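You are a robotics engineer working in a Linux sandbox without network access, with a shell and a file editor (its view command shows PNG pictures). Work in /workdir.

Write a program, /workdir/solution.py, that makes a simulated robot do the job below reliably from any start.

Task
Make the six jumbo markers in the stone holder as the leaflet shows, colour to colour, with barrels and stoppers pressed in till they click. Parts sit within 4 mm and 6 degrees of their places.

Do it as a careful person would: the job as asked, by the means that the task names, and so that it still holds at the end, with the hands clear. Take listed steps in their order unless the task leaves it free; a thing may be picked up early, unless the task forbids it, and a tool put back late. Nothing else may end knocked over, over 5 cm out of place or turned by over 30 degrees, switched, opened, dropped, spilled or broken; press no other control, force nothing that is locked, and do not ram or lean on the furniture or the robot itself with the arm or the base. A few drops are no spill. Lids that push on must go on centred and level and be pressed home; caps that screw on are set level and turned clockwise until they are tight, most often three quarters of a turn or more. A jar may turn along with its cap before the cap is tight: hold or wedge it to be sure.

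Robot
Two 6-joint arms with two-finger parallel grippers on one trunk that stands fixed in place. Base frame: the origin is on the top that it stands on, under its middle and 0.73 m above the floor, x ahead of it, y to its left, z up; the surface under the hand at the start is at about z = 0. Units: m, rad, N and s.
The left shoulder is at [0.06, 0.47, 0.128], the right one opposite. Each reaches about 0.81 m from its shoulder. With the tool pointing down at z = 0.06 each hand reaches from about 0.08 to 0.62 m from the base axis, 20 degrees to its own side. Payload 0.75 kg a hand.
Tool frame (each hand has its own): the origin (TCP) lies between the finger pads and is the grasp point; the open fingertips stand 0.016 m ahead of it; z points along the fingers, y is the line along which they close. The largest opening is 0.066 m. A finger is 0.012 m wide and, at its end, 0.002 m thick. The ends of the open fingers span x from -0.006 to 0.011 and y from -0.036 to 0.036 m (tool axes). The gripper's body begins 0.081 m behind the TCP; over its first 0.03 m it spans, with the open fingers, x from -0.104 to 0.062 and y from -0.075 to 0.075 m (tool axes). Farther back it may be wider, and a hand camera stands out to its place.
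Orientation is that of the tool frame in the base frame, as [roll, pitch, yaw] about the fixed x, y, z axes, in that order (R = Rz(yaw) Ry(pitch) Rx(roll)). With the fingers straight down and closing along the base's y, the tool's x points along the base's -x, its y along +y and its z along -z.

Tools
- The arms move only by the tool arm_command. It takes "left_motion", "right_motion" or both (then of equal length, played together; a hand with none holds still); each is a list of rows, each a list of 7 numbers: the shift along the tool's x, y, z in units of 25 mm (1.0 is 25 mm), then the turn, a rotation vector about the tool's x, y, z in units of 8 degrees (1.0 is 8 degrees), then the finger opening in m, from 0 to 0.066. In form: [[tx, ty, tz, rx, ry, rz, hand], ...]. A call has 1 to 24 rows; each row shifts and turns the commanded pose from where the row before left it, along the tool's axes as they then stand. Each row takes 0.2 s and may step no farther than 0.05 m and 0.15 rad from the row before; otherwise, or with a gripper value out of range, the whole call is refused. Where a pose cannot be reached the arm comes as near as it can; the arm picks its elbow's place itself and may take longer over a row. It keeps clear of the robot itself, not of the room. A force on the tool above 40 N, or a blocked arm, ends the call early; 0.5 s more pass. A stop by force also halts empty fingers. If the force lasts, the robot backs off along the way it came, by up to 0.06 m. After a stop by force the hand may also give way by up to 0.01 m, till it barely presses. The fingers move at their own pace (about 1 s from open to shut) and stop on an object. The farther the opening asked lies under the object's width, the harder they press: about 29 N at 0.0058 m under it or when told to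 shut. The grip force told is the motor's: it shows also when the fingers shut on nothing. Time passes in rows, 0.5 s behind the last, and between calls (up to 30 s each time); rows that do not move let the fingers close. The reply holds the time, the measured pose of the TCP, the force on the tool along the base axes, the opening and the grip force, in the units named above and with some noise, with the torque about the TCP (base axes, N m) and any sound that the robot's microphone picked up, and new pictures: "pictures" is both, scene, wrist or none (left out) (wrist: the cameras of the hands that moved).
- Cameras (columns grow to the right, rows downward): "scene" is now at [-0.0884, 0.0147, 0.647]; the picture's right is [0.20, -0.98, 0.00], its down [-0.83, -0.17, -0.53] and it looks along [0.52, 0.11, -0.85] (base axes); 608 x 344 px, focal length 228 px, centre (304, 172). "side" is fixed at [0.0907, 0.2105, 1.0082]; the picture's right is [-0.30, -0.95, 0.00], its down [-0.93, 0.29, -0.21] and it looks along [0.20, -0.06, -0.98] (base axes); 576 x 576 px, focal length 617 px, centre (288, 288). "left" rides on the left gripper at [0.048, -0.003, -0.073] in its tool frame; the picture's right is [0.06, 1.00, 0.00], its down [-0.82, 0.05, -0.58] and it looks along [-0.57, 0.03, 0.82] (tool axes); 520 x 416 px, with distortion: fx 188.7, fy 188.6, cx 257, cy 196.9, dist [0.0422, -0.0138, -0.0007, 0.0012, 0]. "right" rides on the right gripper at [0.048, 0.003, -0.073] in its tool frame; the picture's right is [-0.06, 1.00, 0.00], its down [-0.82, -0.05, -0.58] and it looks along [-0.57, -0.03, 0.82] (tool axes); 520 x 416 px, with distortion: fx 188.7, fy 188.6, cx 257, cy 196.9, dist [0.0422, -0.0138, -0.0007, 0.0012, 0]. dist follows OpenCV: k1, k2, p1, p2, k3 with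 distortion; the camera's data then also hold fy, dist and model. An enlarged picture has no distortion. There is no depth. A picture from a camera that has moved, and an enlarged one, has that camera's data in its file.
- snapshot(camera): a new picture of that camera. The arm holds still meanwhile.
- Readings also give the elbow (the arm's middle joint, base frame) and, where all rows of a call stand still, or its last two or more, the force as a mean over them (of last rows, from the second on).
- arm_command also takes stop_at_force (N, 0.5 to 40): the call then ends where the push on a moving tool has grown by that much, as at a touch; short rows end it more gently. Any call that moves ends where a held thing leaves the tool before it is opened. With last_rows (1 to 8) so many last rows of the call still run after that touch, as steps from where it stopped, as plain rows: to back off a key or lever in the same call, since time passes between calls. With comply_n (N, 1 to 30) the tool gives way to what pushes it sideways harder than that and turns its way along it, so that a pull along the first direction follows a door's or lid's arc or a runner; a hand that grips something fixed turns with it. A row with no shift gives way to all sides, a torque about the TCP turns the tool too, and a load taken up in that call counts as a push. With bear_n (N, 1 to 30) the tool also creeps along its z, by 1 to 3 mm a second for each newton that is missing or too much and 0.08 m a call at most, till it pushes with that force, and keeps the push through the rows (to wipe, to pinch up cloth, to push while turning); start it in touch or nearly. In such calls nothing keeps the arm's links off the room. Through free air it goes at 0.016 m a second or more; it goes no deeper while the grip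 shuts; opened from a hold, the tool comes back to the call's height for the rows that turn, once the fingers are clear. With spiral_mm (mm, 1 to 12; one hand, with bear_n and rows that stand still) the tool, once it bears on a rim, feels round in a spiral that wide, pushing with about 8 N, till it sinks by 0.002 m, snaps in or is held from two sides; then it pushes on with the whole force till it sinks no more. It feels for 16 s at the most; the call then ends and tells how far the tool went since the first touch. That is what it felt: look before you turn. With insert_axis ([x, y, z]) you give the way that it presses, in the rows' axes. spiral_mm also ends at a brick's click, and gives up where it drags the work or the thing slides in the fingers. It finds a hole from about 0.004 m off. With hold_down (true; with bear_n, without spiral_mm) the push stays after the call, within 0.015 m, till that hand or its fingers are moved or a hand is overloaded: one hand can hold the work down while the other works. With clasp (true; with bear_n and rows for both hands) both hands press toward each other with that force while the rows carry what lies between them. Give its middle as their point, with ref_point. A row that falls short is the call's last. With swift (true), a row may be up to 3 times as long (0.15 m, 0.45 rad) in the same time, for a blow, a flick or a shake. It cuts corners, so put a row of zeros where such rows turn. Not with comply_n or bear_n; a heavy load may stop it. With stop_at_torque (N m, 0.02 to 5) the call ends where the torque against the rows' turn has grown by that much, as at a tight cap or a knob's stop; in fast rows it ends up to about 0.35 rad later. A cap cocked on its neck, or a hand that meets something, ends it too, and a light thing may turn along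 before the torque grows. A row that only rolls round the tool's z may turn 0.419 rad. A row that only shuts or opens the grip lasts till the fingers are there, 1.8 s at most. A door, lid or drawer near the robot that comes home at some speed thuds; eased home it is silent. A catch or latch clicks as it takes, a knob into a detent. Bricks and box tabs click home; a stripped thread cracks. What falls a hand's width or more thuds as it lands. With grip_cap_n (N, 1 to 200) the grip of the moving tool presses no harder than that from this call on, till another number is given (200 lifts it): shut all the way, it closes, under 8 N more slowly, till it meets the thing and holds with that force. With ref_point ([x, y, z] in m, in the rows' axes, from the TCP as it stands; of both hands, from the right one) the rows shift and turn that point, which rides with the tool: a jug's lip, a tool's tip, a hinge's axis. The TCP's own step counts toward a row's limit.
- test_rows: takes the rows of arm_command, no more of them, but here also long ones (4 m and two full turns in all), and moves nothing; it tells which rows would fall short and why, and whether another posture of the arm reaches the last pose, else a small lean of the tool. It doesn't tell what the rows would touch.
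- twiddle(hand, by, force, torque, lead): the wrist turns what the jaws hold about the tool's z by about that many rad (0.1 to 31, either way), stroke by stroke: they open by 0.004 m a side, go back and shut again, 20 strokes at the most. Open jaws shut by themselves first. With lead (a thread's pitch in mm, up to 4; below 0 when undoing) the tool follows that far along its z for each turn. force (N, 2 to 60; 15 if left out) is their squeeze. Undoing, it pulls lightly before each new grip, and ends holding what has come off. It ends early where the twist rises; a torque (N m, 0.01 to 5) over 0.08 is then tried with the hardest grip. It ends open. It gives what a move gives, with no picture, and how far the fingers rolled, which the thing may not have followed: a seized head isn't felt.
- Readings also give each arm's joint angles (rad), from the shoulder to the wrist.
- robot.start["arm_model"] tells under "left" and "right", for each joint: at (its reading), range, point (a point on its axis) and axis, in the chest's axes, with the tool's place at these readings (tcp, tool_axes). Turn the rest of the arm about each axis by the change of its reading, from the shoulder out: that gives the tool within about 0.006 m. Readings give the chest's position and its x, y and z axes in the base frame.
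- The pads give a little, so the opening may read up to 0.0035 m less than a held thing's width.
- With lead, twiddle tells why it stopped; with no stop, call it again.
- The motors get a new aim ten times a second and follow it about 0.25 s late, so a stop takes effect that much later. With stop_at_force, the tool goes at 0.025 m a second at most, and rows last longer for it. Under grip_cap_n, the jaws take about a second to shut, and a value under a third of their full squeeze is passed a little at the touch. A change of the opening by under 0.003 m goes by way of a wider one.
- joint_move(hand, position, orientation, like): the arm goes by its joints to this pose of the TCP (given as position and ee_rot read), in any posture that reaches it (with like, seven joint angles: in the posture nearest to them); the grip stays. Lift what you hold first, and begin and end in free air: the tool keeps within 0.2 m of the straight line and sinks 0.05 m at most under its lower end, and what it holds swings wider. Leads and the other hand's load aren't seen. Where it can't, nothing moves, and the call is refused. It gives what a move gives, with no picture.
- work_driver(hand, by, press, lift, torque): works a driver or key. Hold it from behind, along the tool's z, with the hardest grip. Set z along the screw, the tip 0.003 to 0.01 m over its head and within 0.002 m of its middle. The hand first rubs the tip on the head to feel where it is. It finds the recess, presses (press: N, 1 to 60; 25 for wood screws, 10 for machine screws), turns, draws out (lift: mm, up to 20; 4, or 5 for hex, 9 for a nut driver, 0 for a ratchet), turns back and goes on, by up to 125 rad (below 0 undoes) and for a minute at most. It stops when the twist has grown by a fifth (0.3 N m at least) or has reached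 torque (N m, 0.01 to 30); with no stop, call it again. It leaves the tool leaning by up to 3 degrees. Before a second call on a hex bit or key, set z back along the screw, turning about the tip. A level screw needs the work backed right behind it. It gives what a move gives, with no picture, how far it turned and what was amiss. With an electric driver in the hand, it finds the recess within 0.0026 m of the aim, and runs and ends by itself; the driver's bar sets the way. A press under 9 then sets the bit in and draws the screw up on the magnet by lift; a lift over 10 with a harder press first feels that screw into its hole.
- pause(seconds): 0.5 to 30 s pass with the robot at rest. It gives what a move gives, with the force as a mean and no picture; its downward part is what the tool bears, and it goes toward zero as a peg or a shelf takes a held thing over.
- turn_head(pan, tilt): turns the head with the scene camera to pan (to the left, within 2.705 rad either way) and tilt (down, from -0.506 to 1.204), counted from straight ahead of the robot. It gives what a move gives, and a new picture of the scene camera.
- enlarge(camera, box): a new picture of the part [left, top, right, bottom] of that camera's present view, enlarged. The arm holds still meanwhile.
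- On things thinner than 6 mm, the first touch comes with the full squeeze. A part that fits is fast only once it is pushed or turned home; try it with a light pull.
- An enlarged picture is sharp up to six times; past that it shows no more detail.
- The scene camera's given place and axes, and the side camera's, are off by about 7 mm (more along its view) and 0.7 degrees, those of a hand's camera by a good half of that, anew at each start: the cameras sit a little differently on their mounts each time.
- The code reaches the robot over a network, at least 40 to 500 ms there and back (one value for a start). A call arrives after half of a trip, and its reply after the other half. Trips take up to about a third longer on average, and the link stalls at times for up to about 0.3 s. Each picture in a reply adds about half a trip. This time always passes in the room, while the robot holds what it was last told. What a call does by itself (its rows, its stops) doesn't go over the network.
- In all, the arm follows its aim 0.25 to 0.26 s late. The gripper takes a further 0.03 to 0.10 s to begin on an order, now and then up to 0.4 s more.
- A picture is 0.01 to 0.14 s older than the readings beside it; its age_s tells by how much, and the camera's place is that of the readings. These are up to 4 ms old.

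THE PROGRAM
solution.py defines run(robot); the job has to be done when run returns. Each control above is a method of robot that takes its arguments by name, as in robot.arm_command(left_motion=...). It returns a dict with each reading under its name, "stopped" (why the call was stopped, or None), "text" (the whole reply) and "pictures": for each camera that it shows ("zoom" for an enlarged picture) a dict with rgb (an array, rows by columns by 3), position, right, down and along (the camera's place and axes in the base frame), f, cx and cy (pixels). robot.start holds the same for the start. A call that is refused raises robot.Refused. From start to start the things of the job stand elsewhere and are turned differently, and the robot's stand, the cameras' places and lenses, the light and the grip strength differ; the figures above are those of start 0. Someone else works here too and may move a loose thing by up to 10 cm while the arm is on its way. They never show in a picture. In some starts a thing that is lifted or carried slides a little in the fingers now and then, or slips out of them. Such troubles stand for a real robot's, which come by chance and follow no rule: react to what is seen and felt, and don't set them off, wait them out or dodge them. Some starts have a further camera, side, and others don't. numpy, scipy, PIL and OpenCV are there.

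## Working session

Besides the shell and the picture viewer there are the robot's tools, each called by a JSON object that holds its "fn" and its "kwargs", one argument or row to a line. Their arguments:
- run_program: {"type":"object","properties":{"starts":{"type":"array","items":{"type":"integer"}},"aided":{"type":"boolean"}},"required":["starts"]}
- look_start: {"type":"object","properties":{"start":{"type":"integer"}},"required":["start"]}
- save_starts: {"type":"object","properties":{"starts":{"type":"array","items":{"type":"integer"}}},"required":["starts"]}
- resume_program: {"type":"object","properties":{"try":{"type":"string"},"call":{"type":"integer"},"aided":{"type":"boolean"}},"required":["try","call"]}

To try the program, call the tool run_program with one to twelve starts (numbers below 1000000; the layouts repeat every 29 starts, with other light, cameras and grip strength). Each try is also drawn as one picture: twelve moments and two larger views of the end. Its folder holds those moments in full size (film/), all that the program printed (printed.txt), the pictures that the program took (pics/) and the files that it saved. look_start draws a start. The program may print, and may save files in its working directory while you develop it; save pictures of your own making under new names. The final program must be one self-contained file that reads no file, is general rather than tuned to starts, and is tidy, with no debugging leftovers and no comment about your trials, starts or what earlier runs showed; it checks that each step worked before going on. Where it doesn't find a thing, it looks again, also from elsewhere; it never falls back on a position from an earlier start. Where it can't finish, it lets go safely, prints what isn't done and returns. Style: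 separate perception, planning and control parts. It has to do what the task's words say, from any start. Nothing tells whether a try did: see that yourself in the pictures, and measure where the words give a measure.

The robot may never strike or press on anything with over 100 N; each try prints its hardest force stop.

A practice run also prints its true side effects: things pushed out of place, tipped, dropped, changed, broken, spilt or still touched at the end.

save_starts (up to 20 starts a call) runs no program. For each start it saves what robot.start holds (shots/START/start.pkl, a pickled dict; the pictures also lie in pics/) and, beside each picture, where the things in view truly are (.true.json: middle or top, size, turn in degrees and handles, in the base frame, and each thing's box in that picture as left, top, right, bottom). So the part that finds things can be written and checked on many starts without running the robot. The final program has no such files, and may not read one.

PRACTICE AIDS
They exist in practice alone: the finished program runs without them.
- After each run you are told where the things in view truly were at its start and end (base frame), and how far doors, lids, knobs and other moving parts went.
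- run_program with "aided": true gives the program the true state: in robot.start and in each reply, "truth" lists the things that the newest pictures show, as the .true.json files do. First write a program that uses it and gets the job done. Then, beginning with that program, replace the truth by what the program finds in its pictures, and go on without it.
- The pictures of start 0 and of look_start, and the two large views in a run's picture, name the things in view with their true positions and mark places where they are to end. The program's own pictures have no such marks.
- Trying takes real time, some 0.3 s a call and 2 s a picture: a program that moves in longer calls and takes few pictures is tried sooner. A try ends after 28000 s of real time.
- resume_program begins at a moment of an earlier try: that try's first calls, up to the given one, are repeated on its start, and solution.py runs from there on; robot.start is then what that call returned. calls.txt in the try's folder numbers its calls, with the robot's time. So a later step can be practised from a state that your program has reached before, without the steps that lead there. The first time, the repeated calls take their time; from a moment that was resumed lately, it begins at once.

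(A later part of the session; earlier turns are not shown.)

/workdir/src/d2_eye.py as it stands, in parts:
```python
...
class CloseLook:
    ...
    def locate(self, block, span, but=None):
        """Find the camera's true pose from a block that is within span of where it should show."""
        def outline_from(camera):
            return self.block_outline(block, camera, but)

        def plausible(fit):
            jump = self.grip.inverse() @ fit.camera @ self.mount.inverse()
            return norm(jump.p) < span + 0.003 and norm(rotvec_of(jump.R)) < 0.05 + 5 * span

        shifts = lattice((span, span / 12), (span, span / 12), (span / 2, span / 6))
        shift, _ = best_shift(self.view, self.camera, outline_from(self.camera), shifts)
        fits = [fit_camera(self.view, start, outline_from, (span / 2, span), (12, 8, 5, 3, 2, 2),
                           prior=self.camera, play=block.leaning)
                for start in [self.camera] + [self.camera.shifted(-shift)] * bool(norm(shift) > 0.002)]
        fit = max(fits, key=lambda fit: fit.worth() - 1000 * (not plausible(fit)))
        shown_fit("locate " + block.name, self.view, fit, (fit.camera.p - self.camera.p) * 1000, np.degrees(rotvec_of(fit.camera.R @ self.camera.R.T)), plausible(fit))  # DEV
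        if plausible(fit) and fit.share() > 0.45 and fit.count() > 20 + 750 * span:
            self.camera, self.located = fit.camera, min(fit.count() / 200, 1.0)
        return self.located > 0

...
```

```bash
cd /workdir && cat src/f_arm.py src/g_hand.py
```

```text
# ======================================================================================
# Control: one arm
# ======================================================================================

FULLY_OPEN = 0.066
TOUCH = 6.0  # N: a growth of the force that the joints' friction does not explain


def line(a, b, stride):
    """Poses from a (left out) to b, no farther apart than one row may step."""
    rotation = rotvec_of(b.R @ a.R.T)
    count = int(max(1, np.ceil(norm(b.p - a.p) / stride), np.ceil(norm(rotation) / 0.14)))
    return [Pose(a.p + share * (b.p - a.p), turn(share * rotation) @ a.R) for share in np.arange(1, count + 1) / count]


class Arm:
    """Moves one arm and keeps its readings."""

    def __init__(self, robot, side):
        self.robot, self.side = robot, side
        chest = Pose(robot.start["chest position"], np.transpose(robot.start["chest axes"]))
        self.linkage = Linkage(chest(np.array(robot.start["arm_model"][side]["point"][1])))
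        self.clicks = 0       # those that were heard, less those that were heard to come undone
        self.read(robot.start)
        self.aim = self.tool  # where the rows have left the commanded pose
        self.asked_opening = FULLY_OPEN
        self.drag = 3.0       # the upward force that friction shows on the way down

    def read(self, reply):
        self.tool = Pose(reply[f"{self.side}_position"],
                         Rotation.from_euler("xyz", reply[f"{self.side}_ee_rot"]).as_matrix())
        self.force = np.array(reply[f"{self.side}_ft_force"])
        self.opening = reply[f"{self.side}_grip_width"]
        self.clicks += reply["text"].count("snap") - reply["text"].count("pop")

    @property
    def grip(self):
        return self.linkage.grip(self.tool)

    @property
    def push(self):
        """How hard the hand presses down on something."""
        return self.force[2] - self.drag

    def command(self, *aims, stride=0.045):
        """Lead the commanded pose through these tool poses."""
        rows = []
        for aim in aims:
            for pose in line(self.aim, aim, stride):
                step = self.aim.inverse() @ pose
                rows.append(np.r_[step.p / 0.025, rotvec_of(step.R) / np.radians(8), self.asked_opening].tolist())
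                self.aim = pose
        for first in range(0, len(rows), 24):
            reply = self.robot.arm_command(**{f"{self.side}_motion": rows[first:first + 24]})
            self.read(reply)
            trace(self, rows, reply)  # DEV
            if reply["stopped"] or "out of reach" in reply["text"]:
                self.aim = self.tool
                raise Trouble(f"the {self.side} arm stopped: {reply['stopped'] or 'out of reach'}")

    def shift(self, by, stride=0.045):
        self.command(self.aim.shifted(by), stride=stride)

    def set_opening(self, opening):
        if opening != self.asked_opening:
            self.asked_opening = float(opening)
            self.command(self.aim)

    def nudge(self, by, twist, about):
        """Shift the commanded pose, and turn it about this point of the grip's frame."""
        self.command(self.aim.turned(turn(twist), self.tool(about)).shifted(by))

    def lead(self):
        """How the commanded pose lies from the measured one."""
        return self.tool.inverse() @ self.aim

    def relax(self, lead):
        """Gently stop pressing, so that the hand does not jump when the fingers open: go back to the lead before the touch."""
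        self.command(self.tool @ lead, stride=0.004)

    def follow(self, legs):
        """Go along a route, coming to rest after each leg so that no corner is cut."""
        for leg in legs:
            tools = self.linkage.tool(leg)
            self.command(*(tools[i] for i in range(1, len(tools.p))))

    def lower(self, goal, point, tolerance):
        """Bring the grip down to its goal pose, steering so that this point of its frame comes out right.

        The joints' friction keeps the path straight only while they turn one way, so a miss is
        mended by rising and coming down again.
        """
        for attempt in range(4):
            forces = []
            for _ in range(16):
                miss = goal(point) - self.grip(point)
                sideways, height = miss * LEVEL, -miss[2]
                if height < 0.0012:
                    break
                twist = rotvec_of(goal.R @ self.grip.R.T)
                gain = 0.5 if norm(sideways) < 0.001 else 0.9
                self.nudge(gain * sideways - np.clip(0.55 * height, 0.002, 0.02) * UP,
                           twist * (height > 0.012 and norm(twist) > 0.012), point)
                if self.push > TOUCH:
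                    raise Trouble(f"the {self.side} hand met something on its way down")
                forces.append(self.force[2])
            if len(forces) > 2:
                self.drag = max(np.median(forces[-3:]), 2.0)
            note("  lowered", attempt, miss * 1000)  # DEV
            if norm(sideways) < tolerance * (1 + 0.25 * attempt) or attempt == 3:
                return
            self.shift(0.024 * UP + 0.5 * sideways)

    def touch_down(self, farthest, step, force):
        """Go down in steps till the hand presses with this force, then stop pressing."""
        lead = self.lead()
        for _ in range(round(farthest / step)):
            if self.push > force:
                break
            lead = self.lead() if self.push < 1.0 else lead
            self.shift(-step * UP)
        self.relax(lead)

    def draw_up(self, height):
        """Rise on a straight line. As the joints' friction changes sides, the hand would swing toward the shoulder."""
        start = self.tool.p
        self.shift(0.003 * unit((start - self.linkage.shoulder) * LEVEL) + 0.014 * UP)
        for _ in range(8):
            if self.tool.p[2] > start[2] + height:
                break
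            self.shift(0.7 * (start - self.tool.p) * LEVEL + 0.012 * UP)


# ======================================================================================
# Control: taking and setting parts by sight and feel
# ======================================================================================

NEAR = 0.008          # the gap at the last look
HARDEST_PRESS = 22.0  # N
TEST_PULL = 5.0       # N, too little to undo a click
# How far a hand may be from where it is thought to be: at first, after a move across the table, and after a look.
UNSURE, FORETOLD, SEEN = 0.04, 0.016, 0.006


class Replan(Exception):
    """A close look or a touch shows that the plan for this move has to be made anew."""


class Hand:
    """An arm with its camera and the part that it holds."""

    def __init__(self, arm, eye, planner):
        self.arm, self.eye, self.planner, self.world = arm, eye, planner, planner.world
        self.side = arm.side
        self.held = self.in_hand = None
        self.parked = self.calibrated = False
        self.oriented = False  # whether the last block that it looked for was in its place
        self.doubt = UNSURE

    # ---------------------------------------------------------------- moving about

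    def hull(self):
        hull = gripper_hull(max(self.arm.opening, self.arm.asked_opening))
        return np.vstack([hull, part_hull(self.held.shape, self.in_hand)]) if self.held else hull

    def go(self, grip):
        self.parked = False
        self.arm.follow(self.planner.route(self.side, self.arm.grip, grip, self.hull()))

    def go_near(self, grip):
        self.arm.linkage.expect(grip)
        self.doubt = FORETOLD if self.oriented else UNSURE
        self.go(self.planner.vantage(self.side, grip, self.hull()))

    def park(self, ahead=0.335):
        """Wait at the arm's own side, out of the way of the other arm and of the head's view."""
        if not self.parked:
            if not self.holding() and self.arm.asked_opening == 0.0:
                self.arm.set_opening(self.arm.opening + 0.012)
            self.go_near(Pose((ahead, self.arm.linkage.shoulder[1], 0.25), attitude([np.sin(0.5), 0.0, -np.cos(0.5)])))
            self.parked = True

    def holding(self):
        """Whether the fingers still have the held part between them."""
        if self.held and self.arm.opening < 2 * self.held.shape.radius - 0.006:
            self.held.lose(self.arm.grip.p)
            self.held = None
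        return self.held is not None

    def check_hold(self):
        part = self.held
        if not self.holding():
            raise Trouble(f"the {part.name} has left the {self.side} hand")

    # ---------------------------------------------------------------- looking

    def calibrate(self):
        """Find the camera's place by the fingertips, against another background if they do not show well."""
        for ahead in (0.335, 0.27, 0.4):
            if self.calibrated or self.held:
                return
            self.parked &= ahead == 0.335
            self.park(ahead)
            self.arm.set_opening(FULLY_OPEN)
            self.calibrated = self.eye.calibrate(self.arm.grip, self.arm.opening)

    def look(self, block, settled=False, but=None):
        """Take a picture, measure the held part in it, and set the arm's readings right by a block if that shows."""
        look = self.eye.look(self.world, self.arm.grip, self.arm.opening)
        dump_look(self, look, block, self.doubt, settled)  # DEV
        if self.held:
            self.check_hold()
            in_hand = look.measure_held(self.held, self.in_hand, settled)
            if in_hand is None:
                raise Replan
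            self.in_hand = in_hand
        if block and look.locate(block, self.doubt, but):
            self.arm.linkage.correct(self.arm.tool, look.grip, look.located)
            self.oriented, self.doubt = True, SEEN
            note("  offset", self.side, self.arm.linkage.offset * 1000, np.degrees(rotvec_of(self.arm.linkage.grip_in_tool.R)))  # DEV
        elif block and look.should_show(block):
            self.oriented = False
            raise Trouble(f"the {block.name} is not where it was")
        return look

    def look_from(self, spot, distance):
        """A look down at a spot with open fingers."""
        self.arm.asked_opening = FULLY_OPEN
        self.go_near(self.planner.pointing_at(self.side, spot, distance, 0.2))
        return self.look(self.world.block_beside(spot))

    def refind(self, part, first=False):
        """Bring a part's pose up to date with a look; a loose one is sought farther if need be."""
        in_hole = part.block or self.world.in_seat(part)
        look = self.look(part.block or self.world.block_beside(part.pose.p))
        pose = None if first and not in_hole else look.measure(part, self.doubt)
        if not pose and not in_hole:
            pose = look.search(part, part.pose.p)
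        if not pose:
            part.doubt_place()
            raise Trouble(f"the {part.name} is not where it was")
        error = (part.pose(part.shape.tip / 2) - pose(part.shape.tip / 2)) * LEVEL
        if not look.located and norm(error) < self.doubt:  # the part is then the best landmark for what stands beside it
            self.arm.linkage.offset += error
            self.doubt, pose = SEEN, pose.shifted(error)
        part.put(pose, part.block, part.hole)

    # ---------------------------------------------------------------- taking

    def take(self, part, grip):
        """Take a part by this grip pose and draw it out of its hole."""
        arm, shape, planned = self.arm, part.shape, part.pose
        lift = clearing_lift(shape, planned, grip.inverse() @ planned)

        def goal(gap=-lift):
            pose = part.pose
            if angle_between(pose.axis, planned.axis) > 0.25 or norm(pose.p - planned.p) > 0.025:
                raise Replan
            swing = np.eye(3) if part.upright else turn_onto(planned.axis, pose.axis)
            return grip.turned(swing, planned.p).shifted(pose.p - planned.p + (lift + gap) * UP)

        if not (self.oriented or part.block):
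            self.look_from(self.world.block_beside(planned.p, np.inf).pose.p, 0.2)
        arm.asked_opening = working_opening(shape)
        self.go_near(goal(HOVER))
        self.refind(part, first=True)
        self.go(goal(HOVER - 0.006))
        self.refind(part)
        if not (part.block or self.world.in_seat(part)):
            (grip, room), planned = self.planner.eased(self.side, part, goal()), part.pose
            if room < -LEEWAY:
                raise Replan
        arm.lower(goal(NEAR - 0.006), PINCH, 0.003)
        self.refind(part)
        arm.lower(goal(), PINCH, 0.0025)
        arm.set_opening(0.0)
        if abs(arm.opening - 2 * shape.radius + 0.0015) > 0.003:
            arm.set_opening(working_opening(shape))
            raise Trouble(f"the fingers did not close on the {part.name}")
        found = arm.grip.inverse() @ part.pose
        self.held, self.in_hand = part, Pose(found.p * (1, 0, 1), attitude(unit(found.axis * (1, 0, 1))))
        note("  took", part.name, found.p * 1000, np.degrees(slant_of(found)), found.axis)  # DEV
        in_seat, by_block = self.world.in_seat(part), self.world.block_beside(part.pose.p, 0.03)
        part.put(None)
        if by_block:
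            self.draw_out(self.world.final_seat(part) if in_seat else None)

    def draw_out(self, seat):
        """Draw the held part out of its hole. A stopper that proves to be fast in its barrel is left there."""
        if seat and seat.host and self.held.shape is STOPPER and self.is_fast():
            self.arm.touch_down(0.045, 0.004, 0.6 * HARDEST_PRESS)
            self.settle_in(seat)
        else:
            self.arm.draw_up(0.033)

    def is_fast(self):
        """Try with a light pull whether the held part has snapped in."""
        height = self.arm.tool.p[2]
        for _ in range(12):
            self.arm.shift(0.003 * UP)
            if self.arm.tool.p[2] > height + 0.003:
                break
            if -self.arm.force[2] > self.arm.drag + TEST_PULL:
                return True
        return False

    # ---------------------------------------------------------------- setting

    def put(self, grip, seat):
        """Set the held part into a seat, with the hand turned about as in this grip pose."""
        arm, part = self.arm, self.held

        def goal(gap):
            pose = self.world.final_seat(part).pose if seat.host else seat.pose
            swing = turn_onto(grip.R @ self.in_hand.axis, pose.axis)
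            if norm(rotvec_of(swing)) > 0.2:
                raise Replan
            R = swing @ grip.R
            return Pose(pose.p - R @ self.in_hand.p + (seat.depth + gap) * (pose.axis if seat.depth else UP), R)

        def sight(settled=False):
            look = self.look(seat.block, settled)
            if look.located and seat.host and seat.host.shape is BARREL:
                seat.host.put(look.measure(seat.host, 0.003) or seat.host.pose, seat.block, seat.hole)

        self.go_near(goal(HOVER).shifted(-0.05 * grip.axis * LEVEL))  # from farther back, more of the block shows
        self.look(seat.block)
        self.go(goal(HOVER))
        sight()
        if not seat.depth:
            arm.lower(goal(0.012), PINCH, 0.004)
            arm.touch_down(0.03, 0.002, 2.5)
            return self.settle_in(seat)
        if self.doubt > SEEN:
            raise Replan
        arm.lower(goal(NEAR), self.in_hand(part.shape.tip), 0.002)
        sight(settled=True)
        arm.lower(goal(0.0015), self.in_hand(part.shape.tip), 0.0008 if part.shape is STOPPER else 0.0015)
        start = goal(0.0) @ self.in_hand
        if self.click_in(start, seat) if part.shape.clicks and seat.host else self.insert(start, seat):
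            self.settle_in(seat)
        else:
            self.draw_out(seat)

    def insert(self, start, seat, to_click=False):
        """Lead the held part down from the mouth of its hole, where it has the start pose; whether it arrives.

        The soft joints give way under the push, which each step makes up for.
        """
        arm, shape, clicks = self.arm, self.held.shape, self.arm.clicks
        pinch, lead, facing = -pinch_of(self.in_hand) * UP, arm.lead(), arm.grip.R
        for _ in range(40):
            self.check_hold()
            pose = arm.grip @ self.in_hand
            depth = (start.p - pose.p) @ start.axis
            note("  depth", round(depth * 1000, 1), "push", round(arm.push, 1), "tip", (pose(shape.tip) - start(shape.tip)) * 1000, "top", (pose.p - start.p) * 1000)  # DEV
            allowed = HARDEST_PRESS if to_click and depth > 0.5 * seat.depth else TOUCH
            if arm.clicks > clicks or arm.push > allowed or depth > seat.depth + (0.008 if to_click else -0.003):
                break
            steered = shape.tip + (pinch - shape.tip) * np.clip(depth / 0.015, 0.0, 1.0)
            sideways = (start(steered - depth * UP) - pose(steered)) * LEVEL
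            step, pressing = 0.003 if shape is STOPPER or depth < 0.002 else 0.005, arm.push > 2.5
            arm.nudge((0.9 if pressing else 0.5) * sideways - step * start.axis,
                      0.8 * pressing * rotvec_of(facing @ arm.grip.R.T), PINCH)
        arrived = arm.clicks > clicks if to_click else depth > seat.depth - 0.003
        arm.relax(lead)
        return arrived

    def click_in(self, start, seat):
        """Press the held part in till it clicks, and again if that comes undone as the hand relaxes or opens."""
        arm, clicks = self.arm, self.arm.clicks
        for _ in range(4):
            if not self.insert(start, seat, to_click=True):
                break
            if arm.clicks > clicks:
                arm.set_opening(working_opening(self.held.shape))
            if arm.clicks > clicks:
                return True
            arm.set_opening(0.0)
        return False

    def release(self, lift):
        """Open the fingers and rise."""
        shape, self.held = self.held.shape, None
        self.arm.set_opening(working_opening(shape))
        self.arm.shift(lift * UP)

    def settle_in(self, seat):
        """Let go of the held part in its seat, rise and see that it is there."""
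        part, shape, host, clicks = self.held, self.held.shape, seat.host, self.arm.clicks
        self.check_hold()
        part.fitted = host is not None
        if host and shape is not CORE:
            part.put(host.pose.shifted((FITTED_TOP[shape] - FITTED_TOP[host.shape]) * host.pose.axis), seat.block, seat.hole)
        elif seat.block and not host:
            part.stand_in(seat.block, seat.hole, RACKED_TOP[shape])
        elif not host:
            part.put(seat.pose)
        self.release(clearing_lift(shape, seat.pose, self.in_hand) + 0.03)
        if not host:
            return
        look = self.look(seat.block, but=part)
        topmost = host if shape is CORE else part
        pose = look.measure(topmost, SEEN)
        if self.arm.clicks < clicks or not pose or (shape is CORE and not look.shows_bore(host)):
            part.lose(seat.pose.p)
            raise Trouble(f"the {part.name} does not show in its place")
        topmost.put(pose, seat.block, seat.hole)
        note("  SEATED", part.name, topmost.local.p * 1000, topmost.local.axis)  # DEV

    def lay_down(self):
        """Set the held part on the table by feel alone."""
        part = self.held
        spot = min(self.planner.free_spots(part), key=lambda spot: norm(spot - self.arm.linkage.shoulder),
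                   default=self.arm.grip.p * LEVEL)
        self.go_near(self.planner.pointing_at(self.side, spot + (part.shape.length + 0.02) * UP, 0.0, 0.6))
        self.arm.touch_down(self.arm.grip.p[2] + 0.01, 0.005, 3.0)
        part.lose(spot)
        self.release(0.06)
```

```bash
cd /workdir && cat src/h_job.py dev/dbg.py dev/replay.py
```

```text
# ======================================================================================
# Control: the whole job
# ======================================================================================

MOVES_PER_PART = 8


class Job:
    def __init__(self, robot):
        self.robot, self.world = robot, World()
        arms = [Arm(robot, side) for side in ("left", "right")]
        self.planner = Planner(self.world, {arm.side: arm.linkage for arm in arms})
        self.hands = {arm.side: Hand(arm, Eye(robot, arm.side), self.planner) for arm in arms}
        self.surveyed = False  # whether the last survey can still be trusted

    def survey(self):
        for hand in sorted(self.hands.values(), key=lambda hand: hand.parked):
            hand.park()
            hand.calibrate()
        view = overview(self.robot)
        dump_survey(self, view)  # DEV
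        Survey(self.world, view, view.stated).update([hand.held for hand in self.hands.values() if hand.holding()])
        self.surveyed = True

    def use(self, side):
        for hand in self.hands.values():
            if hand.side != side:
                hand.park()
        return self.hands[side]

    def seek(self, part):
        """Look with the hands' cameras for a part that the head does not see: in its marker, then all over the table."""
        host = self.world.host(part)
        note("SEEK", part.name, part.last_seen)  # DEV
        look = self.use(self.planner.nearer_side(host.pose.p)).look_from(host.pose.p, part.shape.length / 2 + 0.03)
        if not look.shows_bore(host):
            part.put(look.search_seat(part))
        elif part.shape is CORE:
            part.fitted = look.shows_core(host)
        for tried, spot in enumerate(self.planner.search_spots(part)):
            if part.fitted or part.local:
                break
            look = self.use(self.planner.nearer_side(spot)).look_from(spot, 0.18)
            part.put(look.search(part, None if tried else spot))
        return part.fitted or part.local is not None

    def carry(self, hand, seat):
        """Bring the held part into a seat, or if that fails, set it down somewhere."""
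        part, shunned = hand.held, []
        for attempt in range(7):
            move = self.planner.plan_held(hand.side, part, hand.in_hand, [seat], shunned) if seat and attempt < 4 else None
            if not move:
                for seats in self.planner.interim_seats(part):
                    move = move or self.planner.plan_held(hand.side, part, hand.in_hand, seats, shunned)
            if not move:
                break
            note("PUT", part.name, hand.side, round(move.cost, 1), "final" if move.seat.host else move.seat.pose.p)  # DEV
            with suppress(Replan):
                hand.put(move.grip, move.seat)
            if not hand.held:
                return
            note("REPLAN put")  # DEV
            shunned += [move.grip] * (attempt > 0)
        hand.lay_down()
        self.surveyed = False

    def fit(self, part):
        """Bring one part into its marker, looking anew at the whole table after anything untoward."""
        shunned = {side: [] for side in self.hands}
        for _ in range(MOVES_PER_PART):
            taking = None
            try:
                if not self.surveyed:
                    self.survey()
                hand = next((hand for hand in self.hands.values() if hand.holding()), None)
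                if not (hand or part.local or part.fitted or self.seek(part)):
                    print(f"the {part.name} is nowhere in sight")
                    return
                if part.fitted:
                    return
                seat = self.world.final_seat(part)
                if not hand:
                    taking = self.planner.plan(part, shunned)
                    if not taking:
                        part.doubt_place()
                        raise Trouble(f"there is no way to take the {part.name} where it seems to be")
                    note("TAKE", part.name, taking.side, round(taking.cost, 1), part.pose.p, part.pose.axis)  # DEV
                    hand, seat = self.use(taking.side), taking.seat
                    hand.take(part, taking.grip)
                    taking = None
                if hand.held:
                    self.carry(hand, seat)
            except Replan:
                note("REPLAN take")  # DEV
            except Trouble as trouble:
                note("TROUBLE", trouble)  # DEV
                print(f"{trouble}; looking again")
                dev_limit()  # DEV
                self.surveyed = False
                if taking:
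                    shunned[taking.side].append(taking.grip)
        self.clear_hands()

    def clear_hands(self):
        """Set down what is still held, and take both hands away from the work."""
        for hand in sorted(self.hands.values(), key=lambda hand: hand.parked):
            for attempt in range(3):
                with suppress(Trouble):
                    if hand.holding():
                        self.carry(hand, None) if attempt == 0 else hand.lay_down()
                    hand.park()

    def work(self):
        for shape in (BARREL, CORE, STOPPER):
            self.surveyed = False
            for colour in 2 * list(range(6)):  # a part that has failed gets a second turn
                part = self.world.parts[shape, colour]
                if self.world.is_due(part):
                    self.fit(part)
        self.clear_hands()


def run(robot):
    robot = watched(robot)  # DEV
    job = Job(robot)
    try:
        job.work()
    finally:
        saveall()  # DEV
        missing = [part.name for part in job.world.parts.values() if not part.fitted]
        print("Not fitted: " + ", ".join(missing) if missing else "All six markers are made.")
import pickle
from PIL import Image
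np.set_printoptions(precision=2, suppress=True, linewidth=200)
LOG=[]; PICS={}; VERB=[1]
LINES=[]; DUMPS=[]; CALLS=[0]
class watched:
    def __init__(s,robot): s._r=robot
    def __getattr__(s,n):
        a=getattr(s._r,n)
        if n in('start','Refused') or not callable(a): return a
        def f(**kw):
            CALLS[0]+=1; return a(**kw)
        return f
def trace(arm,rows,r):
    extra=[l for l in r['text'].split('\n') if not l.startswith(('time','left_','right_','chest','head','left joints','right joints'))]
    LINES.append(f"      [{arm.side[0]} #{CALLS[0]} t={r['time']:.1f} n={len(rows)} p={arm.tool.p*1000} e={(arm.tool.p-arm.aim.p)*1000} a={np.degrees(norm(rotvec_of(arm.tool.R@arm.aim.R.T))):.1f} f={arm.force} w={arm.opening*1000:.1f}] {r['stopped'] or ''} {' '.join(extra)}")
def note(*a): LINES.append(' '.join(str(x) for x in a))
def P_(p): return None if p is None else (p.p,p.R)
def dump_world(w):
    return dict(blocks={b.name:P_(b.pose) for b in (w.holder,*w.racks.values())},leaflet=w.leaflet,bare=w.bare_spots,
      parts={p.name:(p.block.name if p.block else None,p.hole,P_(p.local),p.fitted,p.not_at) for p in w.parts.values()})
def load_world(d):
    w=World(); B={b.name:b for b in (w.holder,*w.racks.values())}; Q=lambda x:None if x is None else Pose(*x)
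    for n,b in B.items(): b.pose=Q(d['blocks'][n])
    w.leaflet,w.bare_spots=d['leaflet'],d['bare']; w.named=dict(B)
    for p in w.parts.values():
        b,p.hole,l,p.fitted,p.not_at=d['parts'][p.name]; p.block=B.get(b); p.local=Q(l); w.named[p.name]=p
    return w
def dump_look(h,look,block,span,settled):
    LINES.append(f'  LOOK #{CALLS[0]} {h.side} span {span}')
    DUMPS.append(dict(kind='look',call=CALLS[0],world=dump_world(h.world),grip=P_(look.grip),mount=P_(look.mount),opening=h.arm.opening,held=h.held.name if h.held else None,in_hand=P_(h.in_hand),block=block.name if block else None,span=span,settled=settled,fits=[],side=h.side,offset=h.arm.linkage.offset,git=P_(h.arm.linkage.grip_in_tool),shoulder=h.arm.linkage.shoulder))
def dump_survey(job,view):
    LINES.append(f'SURVEY #{CALLS[0]}')
    DUMPS.append(dict(kind='survey',call=CALLS[0],world=dump_world(job.world),held=[h.held.name for h in job.hands.values() if h.held],fits=[]))
def shown_fit(name,view,fit,*a):
    note('   ',name,fit.count(),round(fit.share(),2),*[np.round(x,2) for x in a])
    if DUMPS: DUMPS[-1]['fits'].append((CALLS[0],name,view.pixels(fit.camera,fit.outline.points).astype(np.float32),fit.matched))
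def keep(name,pic,**kw):
    PICS[name]=dict(pic,**kw); Image.fromarray(pic['rgb']).save(name+'.png')
def saveall(): open('trace.txt','w').write('\n'.join(LINES)+'\n'); pickle.dump(DUMPS,open('dumps.pkl','wb'))
def draw(view,fits,k=2):
    im=cv2.resize(np.clip(view.rgb*255,0,255).astype(np.uint8),None,fx=k,fy=k,interpolation=cv2.INTER_CUBIC)
    for f in fits:
        for u,m in zip(view.pixels(f.camera,f.outline.points),f.matched):
            if np.abs(u).max()<1e4: cv2.circle(im,tuple(((u+0.5)*k).astype(int)),1,(255,255,255) if m else (255,0,255),-1)
    return im
def toolR(head,tilt):
    c,s=np.cos(head),np.sin(head); z=np.array([c*np.sin(tilt),s*np.sin(tilt),-np.cos(tilt)]); y=np.array([-s,c,0]); return np.column_stack([np.cross(y,z),y,z])
def truth_world(truth):
    w=World(); T={t['name']:t for t in truth}; h=T['stone marker holder']
    w.holder.pose=on_table(*h['centre'][:2],np.radians(h['yaw']))
    for c in range(6): w.parts[CAP,c].stand_in(w.holder,c,FITTED_TOP[CAP])
    for shape,nm,slots in ((BARREL,'marker barrel',{4:3,0:4,2:5,1:0,5:1,3:2}),(CORE,'ink core',{2:6,4:7,0:8,5:9,3:10,1:11})):
        rack=w.racks[shape]; est=[]
        for c,i in slots.items():
            t=T.get(f'{COLOURS[c]} {nm}')
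            if t: yaw=np.radians(t['yaw']); est.append(np.array(t['centre'][:2])-turn(UP*yaw)[:2,:2]@rack.holes[i])
            w.parts[shape,c].stand_in(rack,i,RACKED_TOP[shape])
        rack.pose=on_table(*np.mean(est,0),yaw)
    for c in range(6):
        t=T.get(f'{COLOURS[c]} end stopper')
        if t: w.parts[STOPPER,c].local=Pose([*t['centre'][:2],0.021])
    return w
def saved_truth(s):
    import json,glob; T={}
    for f in glob.glob(f'/workdir/shots/{s}/pics/*.true.json'):
        j=json.load(open(f)); j=j['things'] if isinstance(j,dict) else j
        for t in j: T[t['name']]=t
    return list(T.values())
TROUBLES=[0]; MAXT=[14]
def dev_limit():
    TROUBLES[0]+=1
    if TROUBLES[0]>=MAXT[0]: raise SystemError('dev limit')
exec(open('/workdir/dev/rp.py').read())
import time
# replays all looks of a run with the present perception and arm model; prints what is odd
def replay(run):
    links={}; oriented={}; doubt={}; stats=[]; bores=[]
    for d in dumps(run):
        if d['kind']!='look': continue
        side=d['side']; L=links.setdefault(side,Linkage(d['shoulder']))
        O=Linkage(d['shoulder']); O.offset=d['offset']; O.grip_in_tool=Pose(*d['git']); tool=O.tool(Pose(*d['grip']))
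        if d['span']>=0.016: L.expect(L.grip(tool)); doubt[side]=FORETOLD if oriented.get(side) else UNSURE
        LINES.clear(); _,w,look=relook(run,d['call']); look.camera=L.grip(tool)@look.mount
        names=[f[1] for f in d['fits'] if f[0]==d['call']]; odd=[]
        if d['held']:
            ih=Pose(*d['in_hand']); p=w.named[d['held']]; new=look.measure_held(p,ih,d['settled'])
            if new is None or norm(new(p.shape.tip)-ih(p.shape.tip))>(0.002 if d['span']<0.016 else 0.008): odd.append('held')
        block=w.named.get(d['block']); but=None; target=None
        meas=[n[8:] for n in names if n.startswith('measure')]
        if not d['held'] and not block:
            loose=[p for p in w.located() if not p.block]
            if loose:
                target=min(loose,key=lambda p:norm(p.pose.p-look.grip.p)); block=w.block_beside(target.pose.p)
        after=not d['held'] and block is w.holder and meas and w.named[meas[0]].fitted
        if after and not (w.named[meas[0]].shape is BARREL and w.parts[CORE,w.named[meas[0]].colour].fitted): but=w.named[meas[0]]
        if block:
            if look.locate(block,doubt[side],but): L.correct(tool,look.grip,look.located); oriented[side]=True; doubt[side]=SEEN
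            elif look.should_show(block): odd.append('TROUBLE'); oriented[side]=False
            else: odd.append('unlocated')
        if target:
            first=d['span']>=0.016
            pose=None if first else look.measure(target,doubt[side])
            pose=pose or look.search(target,target.pose.p)
            if pose is None: odd.append('LOST '+target.name)
            else:
                e=pose.p-target.pose.p
                if angle_between(pose.axis,target.pose.axis)>0.2 or (first and norm(e)>0.008): odd.append(f'loose {target.name} {e*1000} {pose.axis}')
                if not look.located and norm(e*LEVEL)<doubt[side]: L.offset-=e*LEVEL; doubt[side]=SEEN
        if after and but is None:
            if not look.shows_bore(w.named[meas[0]]): odd.append('NOBORE')
            bores.append(LINES[-1].split()[-2:])
        elif after:
            if look.shows_bore(w.host(but)): odd.append('FALSEBORE')
        if odd: print(run[-4:],d['call'],d['span'],odd,'|',' | '.join(l.strip()[:110] for l in LINES if not l.startswith('   loose')),flush=True)
    print(run,'bores',' '.join('/'.join(b) for b in bores),flush=True)
for r in sys.argv[1:]: replay(r)
```

```bash
cd /workdir && sed -i 's/, plausible(fit))  # DEV/, int(plausible(fit)))  # DEV/' src/d2_eye.py && export OMP_NUM_THREADS=1 OPENBLAS_NUM_THREADS=1 && (timeout 560 python3 dev/replay.py 017_start10{19,21,23,25,27,29} > /tmp/ra.txt 2>&1 & timeout 560 python3 dev/replay.py 017_start10{20,22,24,26,28,30} > /tmp/rb.txt 2>&1; wait); wc -l /tmp/ra.txt /tmp/rb.txt; cut -c1-330 /tmp/ra.txt | head -60
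```

```text
   52 /tmp/ra.txt
   38 /tmp/rb.txt
   90 total
1019 346 0.04 ['LOST red stopper'] | locate holder 241 0.84 [-1.43 -1.85  1.55] [ 0.55 -0.24  0.08] 1 | found red stopper 0.0 [0.0, 0.0, 0.0, -0.0, 0.0] | bore red cap 0 0
1019 356 0.04 ['LOST blue stopper'] | locate core rack 253 0.93 [-0.17 -0.85  0.9 ] [-0.12  0.03 -0.09] 1 | found blue stopper 0.0 []
1019 359 0.04 ['unlocated'] | locate core rack 0 0.0 [0. 0. 0.] [0. 0. 0.] 1 | found purple stopper 1.06 [1.06, 0.9, 0.9, 0.65, 0.46]
1019 366 0.04 ['unlocated', 'LOST blue stopper'] | locate core rack 0 0.0 [0. 0. 0.] [0. 0. 0.] 1 | found blue stopper 0.0 []
1019 372 0.04 ['unlocated', 'LOST yellow stopper'] | locate core rack 0 0.0 [0. 0. 0.] [0. 0. 0.] 1 | found yellow stopper 0.0 []
1019 377 0.04 ['LOST red stopper'] | locate holder 608 0.83 [0.34 0.01 0.43] [ 0.23  0.1  -0.02] 1 | found red stopper 0.0 [0.0, 0.0, 0.0, -0.0, 0.0]
1019 380 0.04 ['LOST red stopper'] | locate holder 267 0.74 [-1.42 -2.04  3.13] [ 0.48 -0.12  0.11] 1 | found red stopper 0.0 [0.0, 0.0, 0.0, -0.0, 0.0, 0.0, 0.0, 0.0]
1019 386 0.04 ['loose red ink core [ 4.42 -8.06 82.47] [0.   0.04 1.  ]'] | found red ink core 0.61 [0.61, 0.22, 0.18, 0.12, 0.11]
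1019 396 0.04 ['LOST red stopper'] | locate holder 241 0.81 [-0.76 -1.39  1.6 ] [ 0.55 -0.05  0.09] 1 | found red stopper 0.0 [0.0, 0.0, -0.0, 0.0, 0.0] | bore red cap 0 0
1019 407 0.04 ['unlocated'] | locate core rack 0 0.0 [0. 0. 0.] [0. 0. 0.] 1 | found purple stopper 1.06 [1.06, 0.93, 0.93, 0.65, 0.46]
017_start1019 bores 31/31 31/31 31/31 32/32 30/30
1021 626 0.012 ['unlocated'] | held kept purple ink core 103 0.94 [-8.48 -0.01 -1.05] 33.23 [38.1  -0.06 70.06] | locate holder 23 0.38 [-1.52  1.3   7.99] [ 0.02  0.07 -0.09] 1
1021 698 0.006 ['unlocated'] | locate core rack 0 0.0 [0. 0. 0.] [ 0. -0.  0.] 1 | measure red stopper 63 0.98 [-1.43  0.78  3.48] [-0.01  0.01  1.  ]
1021 884 0.04 ['unlocated', 'loose orange stopper [ 9.22  4.56 -0.47] [-0.  0.  1.]'] | locate core rack 0 0.0 [0. 0. 0.] [0. 0. 0.] 1 | found orange stopper 1.08 [1.08, 0.56, 0.55, 0.44, 0.09]
1021 887 0.012 ['unlocated'] | locate core rack 0 0.0 [0. 0. 0.] [0. 0. 0.] 1 | measure orange stopper 60 1.0 [-5.81  5.65 -3.48] [ 0. -0.  1.]
1021 892 0.006 ['unlocated'] | locate core rack 0 0.0 [0. 0. 0.] [0. 0. 0.] 1 | measure orange stopper 62 0.97 [-5.41  5.41 -2.57] [-0. -0.  1.]
1021 922 0.012 ['unlocated'] | locate core rack 0 0.0 [0. 0. 0.] [0. 0. 0.] 1 | measure orange stopper 59 0.95 [-3.04 -3.85  0.89] [0. 0. 1.]
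1021 927 0.006 ['unlocated'] | locate core rack 0 0.0 [0. 0. 0.] [0. 0. 0.] 1 | measure orange stopper 63 0.98 [1.28 2.26 0.82] [0.   0.01 1.  ]
1021 967 0.012 ['unlocated'] | locate holder 12 0.6 [-0.1  -1.03  0.9 ] [-0.05 -0.01 -0.02] 1 | measure yellow stopper 61 0.98 [ 2.63  2.11 -1.51] [-0.    0.01  1.  ]
1021 973 0.006 ['unlocated'] | locate holder 0 0.0 [0. 0. 0.] [0. 0. 0.] 1 | measure yellow stopper 61 0.95 [-0.04 -0.11 -1.79] [0.   0.01 1.  ]
1021 1006 0.04 ['unlocated', 'loose green stopper [ 5.88  8.73 -4.09] [ 0. -0.  1.]'] | locate core rack 15 1.0 [-3.99 -8.6  -0.37] [-0.36 -0.36  0.07] 1 | found green stopper 1.08 [1.08, 0.7, 0.69, 0.64, 0.11]
1021 1009 0.012 ['unlocated'] | locate core rack 0 0.0 [ 0.  0. -0.] [0. 0. 0.] 1 | measure green stopper 25 0.39 [-10.8   -6.32  -4.79] [-0.01 -0.02  1.  ] | found green stopper 1.04 [1.04, 0.57, 0.52, 0.52, 0.25]
1021 1015 0.006 ['unlocated'] | locate core rack 0 0.0 [0. 0. 0.] [0. 0. 0.] 1 | measure green stopper 26 0.38 [-8.93 -5.13 -3.12] [-0.01 -0.02  1.  ] | found green stopper 1.04 [1.04, 1.04, 0.63, 0.59, 0.58, 0.55, 0.53, 0.53]
1021 1047 0.04 ['unlocated', 'loose blue stopper [ 7.26  6.74 -2.63] [-1.    0.05 -0.02]'] | locate core rack 0 0.0 [0. 0. 0.] [0. 0. 0.] 1 | found blue stopper 0.82 [0.82, 0.82, 0.58, 0.56, 0.09]
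1021 1050 0.012 ['unlocated'] | locate core rack 0 0.0 [0. 0. 0.] [0. 0. 0.] 1 | measure blue stopper 85 0.9 [-3.09  6.29 -4.66] [-1.    0.05 -0.02]
1021 1055 0.006 ['unlocated'] | locate core rack 0 0.0 [0. 0. 0.] [0. 0. 0.] 1 | measure blue stopper 89 0.91 [-3.46  3.71 -6.54] [-1.    0.05 -0.03]
1021 1162 0.04 ['loose red stopper [-4.1  -5.14 -4.83] [ 0.33 -0.94 -0.  ]'] | found red stopper 0.91 [0.91, 0.9, 0.88, 0.56, 0.16]
017_start1021 bores 33/33 34/34 34/34 35/35 33/33 34/34
1023 589 0.006 ['unlocated'] | locate core rack 0 0.0 [0. 0. 0.] [0. 0. 0.] 1 | measure red stopper 68 1.0 [-1.39  1.54 -0.35] [-0.01  0.    1.  ]
1023 733 0.04 ['loose green stopper [6.25 6.7  2.78] [-0.01  0.01  1.  ]'] | found green stopper 1.08 [1.08, 0.56, 0.55, 0.52, 0.03]
1023 781 0.012 ['unlocated'] | locate holder 22 1.0 [ 2.22 -1.69  0.04] [-0.01 -0.02 -0.02] 1 | measure blue stopper 63 0.98 [-2.33  2.11 -0.7 ] [-0. -0.  1.]
1023 786 0.006 ['unlocated'] | locate holder 0 0.0 [0. 0. 0.] [0. 0. 0.] 1 | measure blue stopper 66 1.0 [ 0.3  -1.39  0.44] [ 0.   -0.02  1.  ]
1023 820 0.04 ['loose purple stopper [ 5.16  7.74 -1.08] [-0.  0.  1.]'] | found purple stopper 1.01 [1.01, 0.61, 0.6, 0.5, 0.46, 0.46, 0.39, 0.25]
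017_start1023 bores 37/37 32/32 32/32 33/33 31/31 31/31
1025 312 0.004 ['held'] | held kept red ink core 70 0.74 [-6.8  -0.05 -3.21] 23.24 [26.74 -0.42 74.9 ] | held moved red ink core 81 0.79 [-8.85  0.03 -1.06] 28.87 [32.19 -0.53 73.38] | locate holder 440 0.94 [-0.11  0.76  0.38] [-0.06  0.01 -0.18] 1
1025 548 0.04 ['unlocated', 'loose red stopper [ 13.62 -22.02   2.19] [ 0.17  0.98 -0.03]'] | locate core rack 0 0.0 [0. 0. 0.] [0. 0. 0.] 1 | found red stopper 0.81 [0.81, 0.79, 0.49, 0.46, 0.13]
1025 551 0.012 ['unlocated'] | locate core rack 0 0.0 [0. 0. 0.] [0. 0. 0.] 1 | measure red stopper 79 0.9 [ 4.98 -3.4   4.44] [ 0.17  0.98 -0.04]
1025 556 0.006 ['unlocated'] | locate core rack 0 0.0 [0. 0. 0.] [0. 0. 0.] 1 | measure red stopper 77 0.8 [-0.28 -1.83  2.49] [ 0.17  0.98 -0.05]
1025 588 0.04 ['unlocated', 'loose orange stopper [-0.44 16.54  3.84] [-0.  0.  1.]'] | locate barrel rack 0 0.0 [0. 0. 0.] [0. 0. 0.] 1 | found orange stopper 1.08 [1.08, 0.56, 0.53, 0.52, -0.0]
1025 591 0.012 ['unlocated'] | locate barrel rack 0 0.0 [0. 0. 0.] [0. 0. 0.] 1 | measure orange stopper 59 0.98 [ 2.02  6.41 -2.42] [-0.    0.01  1.  ]
1025 596 0.006 ['unlocated'] | locate barrel rack 0 0.0 [0. 0. 0.] [0. 0. 0.] 1 | measure orange stopper 63 0.95 [-0.64  1.2  -1.44] [0.   0.01 1.  ]
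1025 755 0.04 ['unlocated', 'loose purple stopper [ 3.48 -7.44  0.82] [-0.  0.  1.]'] | locate core rack 21 0.88 [-0.22 11.56  1.56] [ 0.03 -0.18 -0.36] 1 | found purple stopper 1.08 [1.08, 0.64, 0.58, 0.58, 0.04]
1025 758 0.012 ['unlocated'] | locate core rack 10 1.0 [ 2.31 -3.73  1.04] [-0.09 -0.06 -0.07] 1 | measure purple stopper 64 1.0 [ 0.96  6.86 -4.22] [-0.    0.01  1.  ]
1025 763 0.006 ['unlocated'] | locate core rack 0 0.0 [0. 0. 0.] [0. 0. 0.] 1 | measure purple stopper 65 0.98 [ 1.04  5.1  -5.04] [-0.01  0.02  1.  ]
017_start1025 bores 32/32 34/34 32/32 33/33 32/32 32/32
1027 305 0.04 ['unlocated'] | held kept red ink core 76 0.78 [-26.51  -0.01 -10.64] 48.59 [37.24  0.29 45.58] | held moved red ink core 76 0.78 [-26.59  -0.03 -10.52] 48.68 [37.25  0.29 45.6 ] | locate holder 25 0.64 [ -8.62 -14.96  23.86] [0.06 0.56 0.01] 0
1027 375 0.04 ['unlocated'] | held kept red ink core 80 0.84 [-26.04   0.1  -11.43] 48.44 [37.57  0.17 44.96] | held moved red ink core 80 0.84 [-25.97   0.11 -11.53] 48.38 [37.57  0.17 44.93] | locate holder 27 0.68 [-14.13 -29.68  39.34] [ 0.19  0.24 -0.01] 0
1027 711 0.012 ['unlocated'] | locate holder 21 0.88 [ 1.87  3.47 -0.37] [-0.15 -0.06 -0.11] 1 | measure red stopper 56 0.9 [-4.85 -5.65 -4.53] [-0.    0.01  1.  ]
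1027 716 0.006 ['unlocated'] | locate holder 0 0.0 [0. 0. 0.] [0. 0. 0.] 1 | measure red stopper 59 0.95 [-5.37 -5.92 -3.9 ] [-0.  0.  1.]
1027 752 0.04 ['unlocated', 'loose orange stopper [-8.1   0.91  1.53] [-0.   -0.01  1.  ]'] | locate core rack 28 0.78 [ 6.42 -2.27 -2.21] [ 0.6  -0.07 -0.91] 1 | found orange stopper 1.0 [1.0, 1.0, 0.72, 0.69, 0.66, 0.63, 0.63, 0.59]
1027 755 0.012 ['unlocated'] | locate core rack 7 0.21 [-7.15 -1.27 -0.14] [0.   0.21 0.35] 1 | measure orange stopper 23 0.35 [11.63 -8.4   0.45] [ 0.03 -0.01  1.  ] | found orange stopper 1.0 [1.0, 0.94, 0.68, 0.66, 0.65, 0.64, 0.62, 0.6]
1027 761 0.006 ['unlocated'] | locate core rack 0 0.0 [0. 0. 0.] [0. 0. 0.] 1 | measure orange stopper 63 0.9 [11.08  4.26 -5.86] [ 0.01 -0.01  1.  ]
```

```bash
cd /workdir && (tail -n +49 /tmp/ra.txt; cat /tmp/rb.txt) | grep -v "\['unlocated'\] | locate [a-z ]* [0-9]* [0-9.]* .*| measure" | grep -v "'loose .* stopper" | cut -c1-300; grep -c . /tmp/rb.txt
```

```text
017_start1020 bores 35/35 34/34 33/33 33/33 33/33 34/34
1022 490 0.012 ['held'] | held kept green ink core 91 0.83 [-8.63  0.03 -0.97] 34.86 [39.95 -0.16 68.77] | held moved green ink core 91 0.81 [-8.87  0.01 -0.71] 35.63 [40.65 -0.15 68.38] | locate holder 424 0.89 [-1.25  0.12 -0.02] [-0.03  0.12  0.05] 1
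1022 697 0.04 ['LOST orange stopper'] | locate core rack 174 0.95 [-0.61 -1.75  0.43] [-0.83  0.48  0.2 ] 1 | found orange stopper 0.0 []
1022 758 0.04 ['LOST blue stopper'] | found blue stopper 0.0 []
017_start1022 bores 32/32 38/38 32/32 34/34 32/32 34/34
1024 544 0.012 ['held'] | held kept purple ink core 92 0.98 [-6.2  -0.13 -3.16] 22.43 [26.23  0.28 75.4 ] | locate holder 436 0.95 [ 0.67 -0.54  0.16] [-0.12 -0.08 -0.18] 1
1024 789 0.04 ['unlocated'] | locate core rack 0 0.0 [0. 0. 0.] [0. 0. 0.] 1 | found purple stopper 0.94 [0.94, 0.94, 0.81, 0.81, 0.8]
017_start1024 bores 31/31 33/33 31/31 30/30 30/30 29/29
1026 435 0.012 ['held'] | held kept green ink core 89 0.9 [-6.52  0.24 -2.8 ] 24.51 [28.74 -0.33 74.54] | locate holder 480 0.97 [-0.66 -0.09 -0.71] [-0.09  0.03  0.03] 1
1026 478 0.012 ['held'] | held kept blue ink core 94 0.97 [-6.54 -0.05 -3.74] 23.31 [27.09  0.69 74.32] | locate holder 554 0.96 [-0.43 -0.21 -0.52] [-0.07  0.06  0.04] 1
1026 632 0.04 ['unlocated'] | locate core rack 0 0.0 [0. 0. 0.] [0. 0. 0.] 1 | found yellow stopper 1.1 [1.1, 0.59, 0.56, 0.55, -0.01]
1026 672 0.04 ['unlocated'] | locate core rack 0 0.0 [0. 0. 0.] [0. 0. 0.] 1 | found green stopper 1.1 [1.1, 0.61, 0.61, 0.46, 0.03]
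017_start1026 bores 34/34 34/34 35/35 32/32 33/33 33/33
1028 311 0.004 ['held'] | held kept red ink core 66 0.71 [-7.14 -0.1  -3.54] 23.26 [26.42  0.53 74.55] | held moved red ink core 81 0.81 [-8.77 -0.34 -1.77] 27.32 [30.24  0.91 73.74] | locate holder 391 0.95 [ 0.18 -0.07 -0.19] [-0.09  0.03  0.1 ] 1
017_start1028 bores 32/32 31/31 31/31 33/33 34/34 35/35
38
```

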